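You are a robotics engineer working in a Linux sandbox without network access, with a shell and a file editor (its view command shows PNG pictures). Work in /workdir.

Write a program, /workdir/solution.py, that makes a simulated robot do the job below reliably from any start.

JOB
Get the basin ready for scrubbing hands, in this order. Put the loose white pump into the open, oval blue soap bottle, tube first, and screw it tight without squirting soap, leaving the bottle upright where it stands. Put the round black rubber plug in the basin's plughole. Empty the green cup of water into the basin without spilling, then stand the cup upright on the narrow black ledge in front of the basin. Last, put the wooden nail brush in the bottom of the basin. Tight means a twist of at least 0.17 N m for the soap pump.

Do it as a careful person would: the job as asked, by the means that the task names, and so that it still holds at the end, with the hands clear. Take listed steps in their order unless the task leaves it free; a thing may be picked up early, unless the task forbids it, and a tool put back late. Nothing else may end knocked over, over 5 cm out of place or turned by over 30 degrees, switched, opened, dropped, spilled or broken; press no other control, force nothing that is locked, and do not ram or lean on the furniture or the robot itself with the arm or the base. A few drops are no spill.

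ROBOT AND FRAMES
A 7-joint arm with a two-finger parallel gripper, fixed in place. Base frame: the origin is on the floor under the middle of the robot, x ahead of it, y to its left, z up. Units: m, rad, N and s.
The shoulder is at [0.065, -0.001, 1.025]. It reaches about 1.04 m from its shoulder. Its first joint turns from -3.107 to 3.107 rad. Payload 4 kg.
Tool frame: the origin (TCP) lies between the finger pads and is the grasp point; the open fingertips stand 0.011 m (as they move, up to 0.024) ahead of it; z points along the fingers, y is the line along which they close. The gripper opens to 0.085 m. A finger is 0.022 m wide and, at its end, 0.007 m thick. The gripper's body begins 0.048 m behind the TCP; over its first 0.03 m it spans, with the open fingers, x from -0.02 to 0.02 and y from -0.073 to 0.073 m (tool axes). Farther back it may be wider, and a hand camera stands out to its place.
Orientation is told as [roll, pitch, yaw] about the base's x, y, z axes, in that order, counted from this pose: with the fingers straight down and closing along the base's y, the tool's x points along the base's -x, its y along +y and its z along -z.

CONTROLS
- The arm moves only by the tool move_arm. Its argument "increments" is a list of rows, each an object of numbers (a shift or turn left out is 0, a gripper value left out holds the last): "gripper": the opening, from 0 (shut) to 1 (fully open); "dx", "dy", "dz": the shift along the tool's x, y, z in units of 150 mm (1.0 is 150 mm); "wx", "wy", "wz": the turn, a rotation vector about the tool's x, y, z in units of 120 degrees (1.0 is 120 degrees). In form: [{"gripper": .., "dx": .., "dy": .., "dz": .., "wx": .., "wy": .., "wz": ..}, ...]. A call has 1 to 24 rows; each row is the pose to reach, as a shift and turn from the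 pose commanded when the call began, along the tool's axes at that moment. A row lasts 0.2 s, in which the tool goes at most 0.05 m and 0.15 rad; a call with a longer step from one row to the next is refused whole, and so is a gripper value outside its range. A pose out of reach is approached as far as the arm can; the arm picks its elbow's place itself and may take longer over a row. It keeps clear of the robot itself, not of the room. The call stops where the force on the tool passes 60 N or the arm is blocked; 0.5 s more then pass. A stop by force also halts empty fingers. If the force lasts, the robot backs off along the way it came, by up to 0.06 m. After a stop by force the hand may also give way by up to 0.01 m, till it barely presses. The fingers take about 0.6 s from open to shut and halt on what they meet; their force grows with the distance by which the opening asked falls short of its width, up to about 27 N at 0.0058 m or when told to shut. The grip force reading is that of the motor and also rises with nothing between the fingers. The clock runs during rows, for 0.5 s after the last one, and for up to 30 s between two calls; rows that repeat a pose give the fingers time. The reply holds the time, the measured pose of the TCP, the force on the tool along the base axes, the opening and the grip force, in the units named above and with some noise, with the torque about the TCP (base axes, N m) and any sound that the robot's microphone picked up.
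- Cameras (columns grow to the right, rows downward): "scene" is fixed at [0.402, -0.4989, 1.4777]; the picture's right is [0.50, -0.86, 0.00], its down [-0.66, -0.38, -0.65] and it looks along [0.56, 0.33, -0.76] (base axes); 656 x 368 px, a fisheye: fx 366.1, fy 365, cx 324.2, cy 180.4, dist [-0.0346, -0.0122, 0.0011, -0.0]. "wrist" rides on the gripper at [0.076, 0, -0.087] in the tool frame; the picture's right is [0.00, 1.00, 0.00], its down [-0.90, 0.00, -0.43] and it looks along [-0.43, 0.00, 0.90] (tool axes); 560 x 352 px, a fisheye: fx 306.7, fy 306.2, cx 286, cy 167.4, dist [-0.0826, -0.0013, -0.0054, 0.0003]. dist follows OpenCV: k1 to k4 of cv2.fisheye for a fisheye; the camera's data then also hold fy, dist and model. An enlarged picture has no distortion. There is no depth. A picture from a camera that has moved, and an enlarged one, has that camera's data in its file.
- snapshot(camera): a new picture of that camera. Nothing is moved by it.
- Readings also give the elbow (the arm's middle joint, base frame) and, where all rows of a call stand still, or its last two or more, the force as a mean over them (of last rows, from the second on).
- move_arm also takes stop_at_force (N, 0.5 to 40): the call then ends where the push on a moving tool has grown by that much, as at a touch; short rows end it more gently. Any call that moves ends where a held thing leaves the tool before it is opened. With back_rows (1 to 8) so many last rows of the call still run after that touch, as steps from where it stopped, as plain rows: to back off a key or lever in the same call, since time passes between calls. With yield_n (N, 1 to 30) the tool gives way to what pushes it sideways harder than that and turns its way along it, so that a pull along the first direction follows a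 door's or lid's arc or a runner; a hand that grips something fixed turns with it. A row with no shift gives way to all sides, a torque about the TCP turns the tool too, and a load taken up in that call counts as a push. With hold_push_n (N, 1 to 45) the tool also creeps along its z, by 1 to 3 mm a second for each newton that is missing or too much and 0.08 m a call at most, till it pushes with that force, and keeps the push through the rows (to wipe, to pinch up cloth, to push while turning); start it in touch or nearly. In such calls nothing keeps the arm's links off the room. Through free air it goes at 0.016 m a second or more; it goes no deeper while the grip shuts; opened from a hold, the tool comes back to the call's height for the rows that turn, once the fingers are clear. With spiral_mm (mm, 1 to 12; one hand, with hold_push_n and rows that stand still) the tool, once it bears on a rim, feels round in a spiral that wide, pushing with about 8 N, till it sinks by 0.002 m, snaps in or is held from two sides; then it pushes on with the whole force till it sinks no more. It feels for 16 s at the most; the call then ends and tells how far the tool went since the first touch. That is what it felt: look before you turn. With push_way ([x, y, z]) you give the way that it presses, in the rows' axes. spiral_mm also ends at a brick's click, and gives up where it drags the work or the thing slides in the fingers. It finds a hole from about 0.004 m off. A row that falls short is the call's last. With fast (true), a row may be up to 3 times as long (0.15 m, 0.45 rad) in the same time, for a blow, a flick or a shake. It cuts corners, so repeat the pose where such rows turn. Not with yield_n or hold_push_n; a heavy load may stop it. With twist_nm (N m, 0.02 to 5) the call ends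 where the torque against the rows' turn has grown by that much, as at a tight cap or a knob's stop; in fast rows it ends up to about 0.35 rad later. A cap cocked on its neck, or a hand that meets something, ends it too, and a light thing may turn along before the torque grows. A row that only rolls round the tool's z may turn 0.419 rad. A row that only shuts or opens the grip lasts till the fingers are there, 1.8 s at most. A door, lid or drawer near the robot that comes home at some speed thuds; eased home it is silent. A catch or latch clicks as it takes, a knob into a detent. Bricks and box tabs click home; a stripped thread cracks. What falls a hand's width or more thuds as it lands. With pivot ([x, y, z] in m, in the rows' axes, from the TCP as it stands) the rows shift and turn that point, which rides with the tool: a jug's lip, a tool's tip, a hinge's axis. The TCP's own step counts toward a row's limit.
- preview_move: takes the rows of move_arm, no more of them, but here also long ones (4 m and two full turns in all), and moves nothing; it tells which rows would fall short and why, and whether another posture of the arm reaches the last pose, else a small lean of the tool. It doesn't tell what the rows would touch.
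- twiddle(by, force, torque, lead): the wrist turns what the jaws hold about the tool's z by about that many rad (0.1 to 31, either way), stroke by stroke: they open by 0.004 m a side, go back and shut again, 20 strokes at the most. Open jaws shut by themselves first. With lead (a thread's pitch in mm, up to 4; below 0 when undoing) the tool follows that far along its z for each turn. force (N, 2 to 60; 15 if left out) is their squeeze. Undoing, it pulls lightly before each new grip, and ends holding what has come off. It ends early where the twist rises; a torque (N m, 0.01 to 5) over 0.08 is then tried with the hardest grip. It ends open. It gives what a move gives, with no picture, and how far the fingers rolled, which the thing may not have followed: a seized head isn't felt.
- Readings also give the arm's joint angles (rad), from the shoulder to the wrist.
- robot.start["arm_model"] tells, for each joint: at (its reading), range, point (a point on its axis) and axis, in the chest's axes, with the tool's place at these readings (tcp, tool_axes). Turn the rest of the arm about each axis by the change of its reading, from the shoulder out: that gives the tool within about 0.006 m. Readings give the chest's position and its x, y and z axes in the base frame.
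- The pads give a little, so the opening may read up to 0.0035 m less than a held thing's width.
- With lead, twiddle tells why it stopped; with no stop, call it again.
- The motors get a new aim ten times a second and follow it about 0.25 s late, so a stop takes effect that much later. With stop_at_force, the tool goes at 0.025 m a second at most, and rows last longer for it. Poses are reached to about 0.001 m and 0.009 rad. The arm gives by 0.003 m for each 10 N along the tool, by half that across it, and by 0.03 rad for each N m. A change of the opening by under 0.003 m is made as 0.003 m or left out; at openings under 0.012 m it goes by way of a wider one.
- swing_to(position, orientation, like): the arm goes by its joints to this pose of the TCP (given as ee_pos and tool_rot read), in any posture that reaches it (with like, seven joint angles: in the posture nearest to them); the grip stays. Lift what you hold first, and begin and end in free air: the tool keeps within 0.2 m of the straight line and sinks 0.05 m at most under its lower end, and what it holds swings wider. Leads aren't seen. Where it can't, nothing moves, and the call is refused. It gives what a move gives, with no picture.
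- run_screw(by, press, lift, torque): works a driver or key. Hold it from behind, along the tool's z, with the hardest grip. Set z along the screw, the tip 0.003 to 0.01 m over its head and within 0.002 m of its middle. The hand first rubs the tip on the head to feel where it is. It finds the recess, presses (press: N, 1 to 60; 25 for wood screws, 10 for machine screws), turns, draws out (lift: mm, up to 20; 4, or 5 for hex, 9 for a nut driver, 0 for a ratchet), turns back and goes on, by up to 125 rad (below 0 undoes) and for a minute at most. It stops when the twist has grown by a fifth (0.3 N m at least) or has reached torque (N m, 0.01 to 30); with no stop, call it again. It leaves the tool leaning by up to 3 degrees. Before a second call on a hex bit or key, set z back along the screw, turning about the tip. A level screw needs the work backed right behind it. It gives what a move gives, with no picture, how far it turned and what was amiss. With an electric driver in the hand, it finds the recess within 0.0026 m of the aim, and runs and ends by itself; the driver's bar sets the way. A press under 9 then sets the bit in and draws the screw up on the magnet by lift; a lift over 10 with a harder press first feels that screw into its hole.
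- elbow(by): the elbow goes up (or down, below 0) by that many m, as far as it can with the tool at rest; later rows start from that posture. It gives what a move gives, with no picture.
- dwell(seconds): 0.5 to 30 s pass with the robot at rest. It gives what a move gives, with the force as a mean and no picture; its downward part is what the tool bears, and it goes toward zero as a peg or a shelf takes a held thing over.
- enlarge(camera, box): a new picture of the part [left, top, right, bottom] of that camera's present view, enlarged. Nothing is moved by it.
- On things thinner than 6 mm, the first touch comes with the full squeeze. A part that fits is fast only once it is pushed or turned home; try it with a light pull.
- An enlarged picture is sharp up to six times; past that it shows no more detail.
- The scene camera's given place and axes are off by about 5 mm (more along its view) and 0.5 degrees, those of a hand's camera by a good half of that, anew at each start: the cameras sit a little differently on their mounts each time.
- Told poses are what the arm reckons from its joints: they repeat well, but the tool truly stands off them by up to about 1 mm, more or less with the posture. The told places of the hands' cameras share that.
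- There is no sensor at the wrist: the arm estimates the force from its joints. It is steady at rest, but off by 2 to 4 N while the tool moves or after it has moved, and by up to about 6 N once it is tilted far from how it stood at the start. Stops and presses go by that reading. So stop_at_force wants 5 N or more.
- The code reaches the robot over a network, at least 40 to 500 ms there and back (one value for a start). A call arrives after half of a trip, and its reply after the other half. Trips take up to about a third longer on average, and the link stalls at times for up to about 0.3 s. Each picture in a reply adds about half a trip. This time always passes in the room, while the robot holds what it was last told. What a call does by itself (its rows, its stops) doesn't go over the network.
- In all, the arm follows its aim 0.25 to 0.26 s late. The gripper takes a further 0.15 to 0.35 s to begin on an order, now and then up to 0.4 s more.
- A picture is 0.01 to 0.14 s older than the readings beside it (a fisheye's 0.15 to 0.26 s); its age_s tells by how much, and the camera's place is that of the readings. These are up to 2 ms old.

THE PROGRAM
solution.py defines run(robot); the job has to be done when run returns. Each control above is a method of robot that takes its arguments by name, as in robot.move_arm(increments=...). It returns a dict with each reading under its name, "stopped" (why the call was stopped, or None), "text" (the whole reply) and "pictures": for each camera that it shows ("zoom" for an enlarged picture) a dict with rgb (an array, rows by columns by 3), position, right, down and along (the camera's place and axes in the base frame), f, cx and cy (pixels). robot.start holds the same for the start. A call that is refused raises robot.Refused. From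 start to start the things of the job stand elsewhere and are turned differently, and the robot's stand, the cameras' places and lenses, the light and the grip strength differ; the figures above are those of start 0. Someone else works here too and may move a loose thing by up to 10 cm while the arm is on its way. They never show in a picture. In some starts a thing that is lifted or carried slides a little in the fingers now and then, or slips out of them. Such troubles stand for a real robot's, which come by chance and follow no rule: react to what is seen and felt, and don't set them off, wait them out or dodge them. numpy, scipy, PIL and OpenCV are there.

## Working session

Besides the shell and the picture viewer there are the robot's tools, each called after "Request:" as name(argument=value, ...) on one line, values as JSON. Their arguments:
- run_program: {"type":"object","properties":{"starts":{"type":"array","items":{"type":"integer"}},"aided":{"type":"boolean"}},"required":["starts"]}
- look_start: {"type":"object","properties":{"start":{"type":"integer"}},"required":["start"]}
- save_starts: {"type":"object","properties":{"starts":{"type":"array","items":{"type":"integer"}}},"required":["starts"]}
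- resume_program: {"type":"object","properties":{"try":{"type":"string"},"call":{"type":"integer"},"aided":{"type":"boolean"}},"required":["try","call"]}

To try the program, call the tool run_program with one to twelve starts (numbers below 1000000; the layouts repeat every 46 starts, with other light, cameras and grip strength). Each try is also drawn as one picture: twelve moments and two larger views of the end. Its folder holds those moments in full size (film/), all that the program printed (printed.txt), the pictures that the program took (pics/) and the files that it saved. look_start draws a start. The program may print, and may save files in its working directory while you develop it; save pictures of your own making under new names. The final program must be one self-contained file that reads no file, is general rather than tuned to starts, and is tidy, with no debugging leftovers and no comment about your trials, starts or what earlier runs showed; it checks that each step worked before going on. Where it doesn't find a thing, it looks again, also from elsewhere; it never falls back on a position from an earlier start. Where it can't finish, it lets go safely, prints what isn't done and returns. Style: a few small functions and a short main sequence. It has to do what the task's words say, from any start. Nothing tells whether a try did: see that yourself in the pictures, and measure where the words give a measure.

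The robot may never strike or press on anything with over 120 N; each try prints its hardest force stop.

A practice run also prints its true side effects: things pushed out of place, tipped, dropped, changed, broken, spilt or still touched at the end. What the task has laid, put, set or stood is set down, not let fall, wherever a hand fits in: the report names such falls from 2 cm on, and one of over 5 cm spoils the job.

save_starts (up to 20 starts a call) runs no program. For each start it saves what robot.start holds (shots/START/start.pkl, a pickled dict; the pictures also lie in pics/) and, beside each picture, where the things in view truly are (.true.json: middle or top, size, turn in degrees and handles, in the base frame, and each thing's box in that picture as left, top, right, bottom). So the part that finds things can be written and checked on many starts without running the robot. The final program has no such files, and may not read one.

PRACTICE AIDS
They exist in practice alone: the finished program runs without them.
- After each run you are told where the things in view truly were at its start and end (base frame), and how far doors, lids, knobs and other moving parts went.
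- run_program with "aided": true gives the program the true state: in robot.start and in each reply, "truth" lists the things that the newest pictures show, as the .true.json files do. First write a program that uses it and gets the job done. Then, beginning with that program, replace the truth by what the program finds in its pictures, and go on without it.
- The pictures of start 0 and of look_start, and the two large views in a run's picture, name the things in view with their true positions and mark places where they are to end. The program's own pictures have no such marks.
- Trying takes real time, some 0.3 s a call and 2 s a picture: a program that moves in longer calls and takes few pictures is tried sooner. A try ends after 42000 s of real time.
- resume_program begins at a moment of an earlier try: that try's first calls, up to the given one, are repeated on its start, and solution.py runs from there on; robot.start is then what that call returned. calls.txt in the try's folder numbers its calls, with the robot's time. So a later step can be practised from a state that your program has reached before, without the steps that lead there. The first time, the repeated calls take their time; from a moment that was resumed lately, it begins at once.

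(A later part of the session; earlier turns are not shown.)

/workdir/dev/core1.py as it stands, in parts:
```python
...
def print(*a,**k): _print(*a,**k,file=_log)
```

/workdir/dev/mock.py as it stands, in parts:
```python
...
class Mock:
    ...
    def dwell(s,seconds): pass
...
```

Request:
run_program(starts=[1054,1055,1056,1057,1058,1059,1060,1061,1062,1063,1064,1065])

```text
start 1054: the program ran to its end; ended at 583 s after 280 calls; force stops 0; side effects: none; picture: runs/088_start1054/film.png
truly, at the start (base frame, m): blue soap bottle middle [0.254, 0.405, 0.805], turned -51.0 degrees; rubber basin plug middle [0.436, 0.252, 0.763], turned -111.0 degrees; plughole top [0.419, 0.585, 0.772], turned -45.0 degrees; plastic cup middle [0.612, 0.091, 0.794], turned 162.0 degrees; white basin middle [0.421, 0.591, 0.808], turned -45.0 degrees; nail brush middle [0.192, 0.507, 0.761], turned -102.0 degrees; basin top [0.421, 0.591, 0.78], turned -45.0 degrees; soap pump middle [0.3, 0.391, 0.758], turned 26.0 degrees
truly, at the end (base frame, m): blue soap bottle middle [0.256, 0.403, 0.805], turned -53.0 degrees; rubber basin plug middle [0.419, 0.585, 0.791], turned -78.0 degrees; plughole top [0.419, 0.585, 0.772], turned -45.0 degrees; plastic cup middle [0.395, 0.281, 0.794], turned -34.0 degrees; white basin middle [0.421, 0.591, 0.808], turned -45.0 degrees; nail brush middle [0.473, 0.541, 0.798], turned -135.0 degrees; basin top [0.421, 0.591, 0.78], turned -45.0 degrees; soap pump head middle [0.253, 0.395, 0.895], slid to -0.0 (shut 0.0, open 0.011); soap pump middle [0.256, 0.403, 0.813], turned -22.0 degrees; tap knob middle [0.497, 0.661, 1.034], turned to 0.0 degrees (shut 0.0, open 90.0)
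truly, parts that move: tap knob turns from 0 (shut) to 90 (open) degrees: 0 at the start, 0 to 0 on the way, 0 at the end; soap pump head slides from 0 (shut) to 11 (open) mm: -0 at the start, -0 to 0.7 on the way, -0 at the end; spare pump head slides from 0 (shut) to 11 (open) mm: -0 at the start, -0 to -0 on the way, -0 at the end; lotion pump head slides from 0 (shut) to 11 (open) mm: -0 at the start, -0 to -0 on the way, -0 at the end

start 1055: the program ran to its end; ended at 515 s after 267 calls; force stops 0; side effects: none; picture: runs/088_start1055/film.png
truly, at the start (base frame, m): blue soap bottle middle [0.254, 0.335, 0.805], turned -51.0 degrees; rubber basin plug middle [0.403, 0.167, 0.763], turned -134.0 degrees; plughole top [0.419, 0.514, 0.772], turned -45.0 degrees; plastic cup middle [0.434, -0.085, 0.794], turned 138.0 degrees; white basin middle [0.421, 0.521, 0.808], turned -45.0 degrees; basin ledge top [0.249, 0.348, 0.744], turned -45.0 degrees; nail brush middle [0.108, 0.458, 0.761], turned 31.0 degrees; basin top [0.421, 0.521, 0.78], turned -45.0 degrees; tap knob middle [0.497, 0.591, 1.034], turned to 0.0 degrees (shut 0.0, open 90.0); soap pump middle [0.299, 0.32, 0.758], turned 26.0 degrees; soap pump head middle [0.328, 0.243, 0.755], slid to -0.0 (shut 0.0, open 0.011)
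truly, at the end (base frame, m): blue soap bottle middle [0.261, 0.337, 0.805], turned -55.0 degrees; rubber basin plug middle [0.419, 0.514, 0.791], turned -90.0 degrees; plughole top [0.419, 0.514, 0.772], turned -45.0 degrees; plastic cup middle [0.388, 0.208, 0.794], turned 15.0 degrees; white basin middle [0.421, 0.521, 0.808], turned -45.0 degrees; basin ledge top [0.249, 0.348, 0.744], turned -45.0 degrees; nail brush middle [0.349, 0.515, 0.799], turned 95.0 degrees; basin top [0.421, 0.521, 0.78], turned -45.0 degrees; soap pump head middle [0.258, 0.329, 0.895], slid to -0.0 (shut 0.0, open 0.011); soap pump middle [0.261, 0.337, 0.813], turned -22.0 degrees; tap knob middle [0.497, 0.591, 1.034], turned to 0.0 degrees (shut 0.0, open 90.0)
truly, parts that move: tap knob turns from 0 (shut) to 90 (open) degrees: 0 at the start, 0 to 0 on the way, 0 at the end; soap pump head slides from 0 (shut) to 11 (open) mm: -0 at the start, -0 to 0.7 on the way, -0 at the end; spare pump head slides from 0 (shut) to 11 (open) mm: -0 at the start, -0 to -0 on the way, -0 at the end

start 1056: the program ran to its end; ended at 550 s after 292 calls; force stops 0; side effects: none; picture: runs/088_start1056/film.png
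truly, at the start (base frame, m): blue soap bottle middle [0.36, 0.441, 0.805], turned -51.0 degrees; rubber basin plug middle [0.479, 0.34, 0.763], turned -46.0 degrees; plughole top [0.525, 0.62, 0.772], turned -45.0 degrees; plastic cup middle [0.643, 0.063, 0.794], turned 88.0 degrees; white basin middle [0.527, 0.627, 0.808], turned -45.0 degrees; basin ledge top [0.355, 0.454, 0.744], turned -45.0 degrees; nail brush middle [0.235, 0.644, 0.761], turned 163.0 degrees; basin top [0.527, 0.627, 0.78], turned -45.0 degrees
truly, at the end (base frame, m): blue soap bottle middle [0.353, 0.446, 0.805], turned -51.0 degrees; rubber basin plug middle [0.525, 0.62, 0.791], turned -101.0 degrees; plughole top [0.525, 0.62, 0.772], turned -45.0 degrees; plastic cup middle [0.496, 0.312, 0.794], turned 133.0 degrees; white basin middle [0.527, 0.627, 0.808], turned -45.0 degrees; basin ledge top [0.355, 0.454, 0.744], turned -45.0 degrees; nail brush middle [0.521, 0.578, 0.798], turned 171.0 degrees; basin top [0.527, 0.627, 0.78], turned -45.0 degrees; soap pump head middle [0.35, 0.454, 0.895], slid to -0.0 (shut 0.0, open 0.011); soap pump middle [0.353, 0.446, 0.813], turned -159.0 degrees; tap knob middle [0.603, 0.697, 1.034], turned to 0.0 degrees (shut 0.0, open 90.0)
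truly, parts that move: tap knob turns from 0 (shut) to 90 (open) degrees: 0 at the start, 0 to 0 on the way, 0 at the end; soap pump head slides from 0 (shut) to 11 (open) mm: -0 at the start, -0 to 0.6 on the way, -0 at the end; spare pump head slides from 0 (shut) to 11 (open) mm: -0 at the start, -0 to -0 on the way, -0 at the end; top vanity unit drawer slides from 0 (shut) to 415 (open) mm: 0 at the start, 0 to 0 on the way, 0 at the end
put_plug: what was gripped is not lifted

start 1057: the program ran to its end; ended at 634 s after 317 calls; force stops 0; side effects: none; picture: runs/088_start1057/film.png
truly, at the start (base frame, m): blue soap bottle middle [0.324, 0.335, 0.805], turned -51.0 degrees; rubber basin plug middle [0.492, 0.242, 0.763], turned -137.0 degrees; plughole top [0.49, 0.514, 0.772], turned -45.0 degrees; plastic cup middle [0.6, -0.094, 0.794], turned -95.0 degrees; white basin middle [0.492, 0.521, 0.808], turned -45.0 degrees; basin ledge top [0.319, 0.348, 0.744], turned -45.0 degrees; nail brush middle [0.271, 0.457, 0.761], turned -69.0 degrees; basin top [0.492, 0.521, 0.78], turned -45.0 degrees; soap pump middle [0.37, 0.321, 0.758], turned 26.0 degrees; soap pump head middle [0.399, 0.243, 0.755], slid to -0.0 (shut 0.0, open 0.011)
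truly, at the end (base frame, m): blue soap bottle middle [0.327, 0.325, 0.805], turned -51.0 degrees; rubber basin plug middle [0.49, 0.514, 0.791], turned -89.0 degrees; plughole top [0.49, 0.514, 0.772], turned -45.0 degrees; plastic cup middle [0.46, 0.204, 0.794], turned 105.0 degrees; white basin middle [0.492, 0.521, 0.808], turned -45.0 degrees; nail brush middle [0.491, 0.468, 0.798], turned -5.0 degrees; basin top [0.492, 0.521, 0.78], turned -45.0 degrees; soap pump head middle [0.324, 0.317, 0.895], slid to -0.0 (shut 0.0, open 0.011); soap pump middle [0.327, 0.325, 0.813], turned -21.0 degrees; tap knob middle [0.568, 0.591, 1.034], turned to 0.0 degrees (shut 0.0, open 90.0)
truly, parts that move: soap pump head slides from 0 (shut) to 11 (open) mm: -0 at the start, -0 to 0.7 on the way, -0 at the end; tap knob turns from 0 (shut) to 90 (open) degrees: 0 at the start, 0 to 0 on the way, 0 at the end; spare pump head slides from 0 (shut) to 11 (open) mm: -0 at the start, -0 to -0 on the way, -0 at the end

start 1058: the program ran to its end; ended at 543 s after 273 calls; force stops 0; side effects: none; picture: runs/088_start1058/film.png
truly, at the start (base frame, m): blue soap bottle middle [0.36, 0.37, 0.805], turned -51.0 degrees; rubber basin plug middle [0.551, 0.247, 0.763], turned 133.0 degrees; plughole top [0.525, 0.549, 0.772], turned -45.0 degrees; plastic cup middle [0.523, 0.014, 0.794], turned -149.0 degrees; white basin middle [0.528, 0.556, 0.808], turned -45.0 degrees; basin ledge top [0.355, 0.383, 0.744], turned -45.0 degrees; nail brush middle [0.218, 0.567, 0.761], turned 16.0 degrees; basin top [0.528, 0.556, 0.78], turned -45.0 degrees; spare pump head middle [0.794, -0.056, 0.895], slid to -0.0 (shut 0.0, open 0.011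); soap pump head middle [0.434, 0.278, 0.755], slid to -0.0 (shut 0.0, open 0.011); soap pump middle [0.406, 0.356, 0.758], turned 26.0 degrees; spare pump middle [0.799, -0.049, 0.813], turned -37.0 degrees
truly, at the end (base frame, m): blue soap bottle middle [0.362, 0.365, 0.805], turned -53.0 degrees; rubber basin plug middle [0.525, 0.549, 0.791], turned 100.0 degrees; plughole top [0.525, 0.549, 0.772], turned -45.0 degrees; plastic cup middle [0.475, 0.263, 0.794], turned -120.0 degrees; white basin middle [0.528, 0.556, 0.808], turned -45.0 degrees; nail brush middle [0.529, 0.505, 0.798], turned -8.0 degrees; basin top [0.528, 0.556, 0.78], turned -45.0 degrees; soap pump head middle [0.361, 0.374, 0.895], slid to -0.0 (shut 0.0, open 0.011); soap pump middle [0.362, 0.365, 0.813], turned -173.0 degrees; tap knob middle [0.603, 0.626, 1.034], turned to 0.0 degrees (shut 0.0, open 90.0)
truly, parts that move: spare pump head slides from 0 (shut) to 11 (open) mm: -0 at the start, -0 to -0 on the way, -0 at the end; soap pump head slides from 0 (shut) to 11 (open) mm: -0 at the start, -0 to 0.6 on the way, -0 at the end; tap knob turns from 0 (shut) to 90 (open) degrees: 0 at the start, 0 to 0 on the way, 0 at the end

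start 1059: the program ran to its end; ended at 322 s after 181 calls; force stops 0; side effects: none; picture: runs/088_start1059/film.png
truly, at the start (base frame, m): blue soap bottle middle [0.254, 0.335, 0.805], turned -51.0 degrees; rubber basin plug middle [0.39, 0.234, 0.763], turned -177.0 degrees; plughole top [0.419, 0.514, 0.772], turned -45.0 degrees; plastic cup middle [0.598, -0.011, 0.794], turned 35.0 degrees; white basin middle [0.421, 0.521, 0.808], turned -45.0 degrees; basin ledge top [0.249, 0.348, 0.744], turned -45.0 degrees; nail brush middle [0.153, 0.439, 0.761], turned -49.0 degrees; basin top [0.421, 0.521, 0.78], turned -45.0 degrees; spare pump head middle [0.688, -0.092, 0.895], slid to -0.0 (shut 0.0, open 0.011); spare pump middle [0.693, -0.085, 0.813], turned -37.0 degrees
truly, at the end (base frame, m): blue soap bottle middle [0.232, 0.359, 0.805], turned -78.0 degrees; rubber basin plug middle [0.391, 0.232, 0.763], turned -174.0 degrees; plughole top [0.419, 0.514, 0.772], turned -45.0 degrees; plastic cup middle [0.598, -0.011, 0.794], turned 35.0 degrees; white basin middle [0.421, 0.521, 0.808], turned -45.0 degrees; basin ledge top [0.249, 0.348, 0.744], turned -45.0 degrees; nail brush middle [0.153, 0.439, 0.761], turned -49.0 degrees; basin top [0.421, 0.521, 0.78], turned -45.0 degrees; soap pump head middle [0.309, 0.378, 0.756], slid to -0.0 (shut 0.0, open 0.011); soap pump middle [0.35, 0.307, 0.758], turned -156.0 degrees; tap knob middle [0.497, 0.591, 1.034], turned to 0.0 degrees (shut 0.0, open 90.0)
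truly, parts that move: spare pump head slides from 0 (shut) to 11 (open) mm: -0 at the start, -0 to -0 on the way, -0 at the end; tap knob turns from 0 (shut) to 90 (open) degrees: 0 at the start, 0 to 0 on the way, 0 at the end; soap pump head slides from 0 (shut) to 11 (open) mm: -0 at the start, -0 to 1.8 on the way, -0 at the end
insert_pump: the pump has slid too far in the fingers
tighten_pump: the pump's head is not between the fingers
tighten_pump: the spout is nowhere to be seen
tighten_pump: the spout is nowhere to be seen
tighten_pump: the spout is nowhere to be seen
Not done: screw the pump tight; plug the basin; empty the cup and stand it on the ledge; put the brush in the basin

start 1060: the program ran to its end; ended at 697 s after 419 calls; force stops 0; side effects: none; picture: runs/088_start1060/film.png
truly, at the start (base frame, m): blue soap bottle middle [0.37, -0.289, 0.805], turned -141.0 degrees; rubber basin plug middle [0.296, -0.461, 0.763], turned 56.0 degrees; plughole top [0.55, -0.455, 0.772], turned -135.0 degrees; plastic cup middle [0.002, -0.36, 0.794], turned -120.0 degrees; white basin middle [0.556, -0.457, 0.808], turned -135.0 degrees; nail brush middle [0.541, -0.179, 0.761], turned 97.0 degrees; basin top [0.556, -0.457, 0.78], turned -135.0 degrees
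truly, at the end (base frame, m): blue soap bottle middle [0.373, -0.282, 0.805], turned -142.0 degrees; rubber basin plug middle [0.55, -0.455, 0.791], turned 10.0 degrees; plughole top [0.55, -0.455, 0.772], turned -135.0 degrees; plastic cup middle [0.241, -0.424, 0.794], turned -120.0 degrees; white basin middle [0.556, -0.457, 0.808], turned -135.0 degrees; nail brush middle [0.569, -0.403, 0.798], turned 8.0 degrees; basin top [0.556, -0.457, 0.78], turned -135.0 degrees; soap pump head middle [0.381, -0.281, 0.895], slid to -0.0 (shut 0.0, open 0.011); soap pump middle [0.373, -0.282, 0.813], turned 97.0 degrees; tap knob middle [0.626, -0.532, 1.034], turned to 0.0 degrees (shut 0.0, open 90.0)
truly, parts that move: tap knob turns from 0 (shut) to 90 (open) degrees: 0 at the start, 0 to 0 on the way, 0 at the end; soap pump head slides from 0 (shut) to 11 (open) mm: -0 at the start, -0 to 0.6 on the way, -0 at the end; spare pump head slides from 0 (shut) to 11 (open) mm: -0 at the start, -0 to -0 on the way, -0 at the end
put_plug: the plug does not sit straight in the plughole
put_plug: what was gripped is not lifted

start 1061: the program ran to its end; ended at 507 s after 279 calls; force stops 0; side effects: none; picture: runs/088_start1061/film.png
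truly, at the start (base frame, m): blue soap bottle middle [0.36, 0.37, 0.805], turned -51.0 degrees; rubber basin plug middle [0.478, 0.219, 0.763], turned -129.0 degrees; plughole top [0.525, 0.55, 0.772], turned -45.0 degrees; plastic cup middle [0.655, 0.06, 0.794], turned 67.0 degrees; white basin middle [0.527, 0.556, 0.808], turned -45.0 degrees; basin ledge top [0.355, 0.383, 0.744], turned -45.0 degrees; nail brush middle [0.238, 0.452, 0.761], turned 116.0 degrees; basin top [0.527, 0.556, 0.78], turned -45.0 degrees
truly, at the end (base frame, m): blue soap bottle middle [0.356, 0.363, 0.805], turned -52.0 degrees; rubber basin plug middle [0.525, 0.55, 0.791], turned 90.0 degrees; plughole top [0.525, 0.55, 0.772], turned -45.0 degrees; plastic cup middle [0.474, 0.262, 0.794], turned 112.0 degrees; white basin middle [0.527, 0.556, 0.808], turned -45.0 degrees; basin ledge top [0.355, 0.383, 0.744], turned -45.0 degrees; nail brush middle [0.462, 0.586, 0.798], turned 65.0 degrees; basin top [0.527, 0.556, 0.78], turned -45.0 degrees; soap pump head middle [0.355, 0.372, 0.895], slid to -0.0 (shut 0.0, open 0.011); soap pump middle [0.356, 0.363, 0.813], turned -172.0 degrees; tap knob middle [0.603, 0.626, 1.034], turned to 0.0 degrees (shut 0.0, open 90.0)
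truly, parts that move: tap knob turns from 0 (shut) to 90 (open) degrees: 0 at the start, 0 to 0 on the way, 0 at the end; soap pump head slides from 0 (shut) to 11 (open) mm: -0 at the start, -0 to 0.6 on the way, -0 at the end; spare pump head slides from 0 (shut) to 11 (open) mm: -0 at the start, -0 to -0 on the way, -0 at the end

start 1062: the program ran to its end; ended at 506 s after 282 calls; force stops 0; side effects: none; picture: runs/088_start1062/film.png
truly, at the start (base frame, m): blue soap bottle middle [0.324, 0.405, 0.805], turned -51.0 degrees; rubber basin plug middle [0.497, 0.277, 0.763], turned 145.0 degrees; plughole top [0.49, 0.585, 0.772], turned -45.0 degrees; plastic cup middle [0.608, 0.328, 0.794], turned -93.0 degrees; white basin middle [0.492, 0.591, 0.808], turned -45.0 degrees; basin ledge top [0.319, 0.419, 0.744], turned -45.0 degrees; nail brush middle [0.239, 0.482, 0.761], turned -160.0 degrees; basin top [0.492, 0.591, 0.78], turned -45.0 degrees
truly, at the end (base frame, m): blue soap bottle middle [0.326, 0.401, 0.805], turned -53.0 degrees; rubber basin plug middle [0.49, 0.585, 0.791], turned 106.0 degrees; plughole top [0.49, 0.585, 0.772], turned -45.0 degrees; plastic cup middle [0.459, 0.277, 0.794], turned -93.0 degrees; white basin middle [0.492, 0.591, 0.808], turned -45.0 degrees; nail brush middle [0.44, 0.595, 0.798], turned 100.0 degrees; basin top [0.492, 0.591, 0.78], turned -45.0 degrees; soap pump head middle [0.325, 0.409, 0.895], slid to -0.0 (shut 0.0, open 0.011); soap pump middle [0.326, 0.401, 0.813], turned -173.0 degrees; tap knob middle [0.568, 0.661, 1.034], turned to 0.0 degrees (shut 0.0, open 90.0)
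truly, parts that move: soap pump head slides from 0 (shut) to 11 (open) mm: -0 at the start, -0 to 0.7 on the way, -0 at the end; tap knob turns from 0 (shut) to 90 (open) degrees: 0 at the start, 0 to 0 on the way, 0 at the end; spare pump head slides from 0 (shut) to 11 (open) mm: -0 at the start, -0 to -0 on the way, -0 at the end

start 1063: the program ran to its end; ended at 523 s after 285 calls; force stops 0; side effects: none; picture: runs/088_start1063/film.png
truly, at the start (base frame, m): blue soap bottle middle [0.325, 0.334, 0.805], turned -51.0 degrees; rubber basin plug middle [0.453, 0.209, 0.763], turned 6.0 degrees; plughole top [0.49, 0.514, 0.772], turned -45.0 degrees; plastic cup middle [0.638, 0.048, 0.794], turned -146.0 degrees; white basin middle [0.492, 0.52, 0.808], turned -45.0 degrees; basin ledge top [0.32, 0.348, 0.744], turned -45.0 degrees; nail brush middle [0.223, 0.421, 0.761], turned 151.0 degrees; basin top [0.492, 0.52, 0.78], turned -45.0 degrees; spare pump head middle [0.759, -0.092, 0.895], slid to -0.0 (shut 0.0, open 0.011); soap pump head middle [0.399, 0.243, 0.755], slid to -0.0 (shut 0.0, open 0.011); spare pump middle [0.764, -0.085, 0.813], turned -37.0 degrees; soap pump middle [0.37, 0.32, 0.758], turned 26.0 degrees
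truly, at the end (base frame, m): blue soap bottle middle [0.313, 0.332, 0.805], turned -54.0 degrees; rubber basin plug middle [0.49, 0.514, 0.791], turned -79.0 degrees; plughole top [0.49, 0.514, 0.772], turned -45.0 degrees; plastic cup middle [0.46, 0.202, 0.794], turned 4.0 degrees; white basin middle [0.492, 0.52, 0.808], turned -45.0 degrees; basin ledge top [0.32, 0.348, 0.744], turned -45.0 degrees; nail brush middle [0.518, 0.454, 0.798], turned 18.0 degrees; basin top [0.492, 0.52, 0.78], turned -45.0 degrees; soap pump head middle [0.311, 0.323, 0.895], slid to -0.0 (shut 0.0, open 0.011); soap pump middle [0.313, 0.332, 0.813], turned -21.0 degrees; tap knob middle [0.568, 0.59, 1.034], turned to 0.0 degrees (shut 0.0, open 90.0)
truly, parts that move: spare pump head slides from 0 (shut) to 11 (open) mm: -0 at the start, -0 to -0 on the way, -0 at the end; soap pump head slides from 0 (shut) to 11 (open) mm: -0 at the start, -0 to 0.6 on the way, -0 at the end; tap knob turns from 0 (shut) to 90 (open) degrees: 0 at the start, 0 to 0 on the way, 0 at the end

start 1064: the program ran to its end; ended at 491 s after 267 calls; force stops 0; side effects: none; picture: runs/088_start1064/film.png
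truly, at the start (base frame, m): blue soap bottle middle [0.289, 0.441, 0.805], turned -51.0 degrees; rubber basin plug middle [0.401, 0.296, 0.763], turned -152.0 degrees; plughole top [0.454, 0.62, 0.772], turned -45.0 degrees; plastic cup middle [0.554, 0.321, 0.794], turned 95.0 degrees; white basin middle [0.457, 0.627, 0.808], turned -45.0 degrees; basin ledge top [0.284, 0.454, 0.744], turned -45.0 degrees; nail brush middle [0.232, 0.516, 0.761], turned -150.0 degrees; basin top [0.457, 0.627, 0.78], turned -45.0 degrees; soap pump middle [0.335, 0.427, 0.758], turned 26.0 degrees; soap pump head middle [0.364, 0.349, 0.755], slid to -0.0 (shut 0.0, open 0.011)
truly, at the end (base frame, m): blue soap bottle middle [0.286, 0.435, 0.805], turned -54.0 degrees; rubber basin plug middle [0.454, 0.62, 0.791], turned 90.0 degrees; plughole top [0.454, 0.62, 0.772], turned -45.0 degrees; plastic cup middle [0.359, 0.374, 0.794], turned 118.0 degrees; white basin middle [0.457, 0.627, 0.808], turned -45.0 degrees; basin ledge top [0.284, 0.454, 0.744], turned -45.0 degrees; nail brush middle [0.487, 0.56, 0.798], turned -156.0 degrees; basin top [0.457, 0.627, 0.78], turned -45.0 degrees; soap pump head middle [0.284, 0.444, 0.895], slid to -0.0 (shut 0.0, open 0.011); soap pump middle [0.286, 0.435, 0.813], turned -172.0 degrees; tap knob middle [0.532, 0.697, 1.034], turned to 0.0 degrees (shut 0.0, open 90.0)
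truly, parts that move: soap pump head slides from 0 (shut) to 11 (open) mm: -0 at the start, -0 to 0.6 on the way, -0 at the end; tap knob turns from 0 (shut) to 90 (open) degrees: 0 at the start, 0 to 0 on the way, 0 at the end; spare pump head slides from 0 (shut) to 11 (open) mm: -0 at the start, -0 to -0 on the way, -0 at the end

start 1065: the program ran to its end; ended at 587 s after 302 calls; force stops 0; side effects: none; picture: runs/088_start1065/film.png
truly, at the start (base frame, m): blue soap bottle middle [0.416, 0.057, 0.805], turned -96.0 degrees; rubber basin plug middle [0.445, -0.155, 0.763], turned 58.0 degrees; plughole top [0.66, 0.067, 0.772], turned -90.0 degrees; plastic cup middle [0.287, -0.342, 0.794], turned 74.0 degrees; white basin middle [0.666, 0.07, 0.808], turned -90.0 degrees; nail brush middle [0.458, 0.297, 0.761], turned -138.0 degrees; basin top [0.666, 0.07, 0.78], turned -90.0 degrees; soap pump head middle [0.404, -0.06, 0.755], slid to -0.0 (shut 0.0, open 0.011); soap pump middle [0.438, 0.015, 0.758], turned -19.0 degrees; tap knob middle [0.769, 0.066, 1.034], turned to 0.0 degrees (shut 0.0, open 90.0)
truly, at the end (base frame, m): blue soap bottle middle [0.416, 0.06, 0.805], turned -97.0 degrees; rubber basin plug middle [0.66, 0.067, 0.791], turned 45.0 degrees; plughole top [0.66, 0.067, 0.772], turned -90.0 degrees; plastic cup middle [0.422, -0.129, 0.794], turned 118.0 degrees; white basin middle [0.666, 0.07, 0.808], turned -90.0 degrees; nail brush middle [0.681, 0.014, 0.798], turned -156.0 degrees; basin top [0.666, 0.07, 0.78], turned -90.0 degrees; soap pump head middle [0.421, 0.067, 0.895], slid to -0.0 (shut 0.0, open 0.011); soap pump middle [0.416, 0.06, 0.813], turned 143.0 degrees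; tap knob middle [0.769, 0.066, 1.034], turned to 0.0 degrees (shut 0.0, open 90.0)
truly, parts that move: soap pump head slides from 0 (shut) to 11 (open) mm: -0 at the start, -0 to 0.6 on the way, -0 at the end; tap knob turns from 0 (shut) to 90 (open) degrees: 0 at the start, 0 to 0 on the way, 0 at the end; spare pump head slides from 0 (shut) to 11 (open) mm: -0 at the start, -0 to -0 on the way, -0 at the end
```

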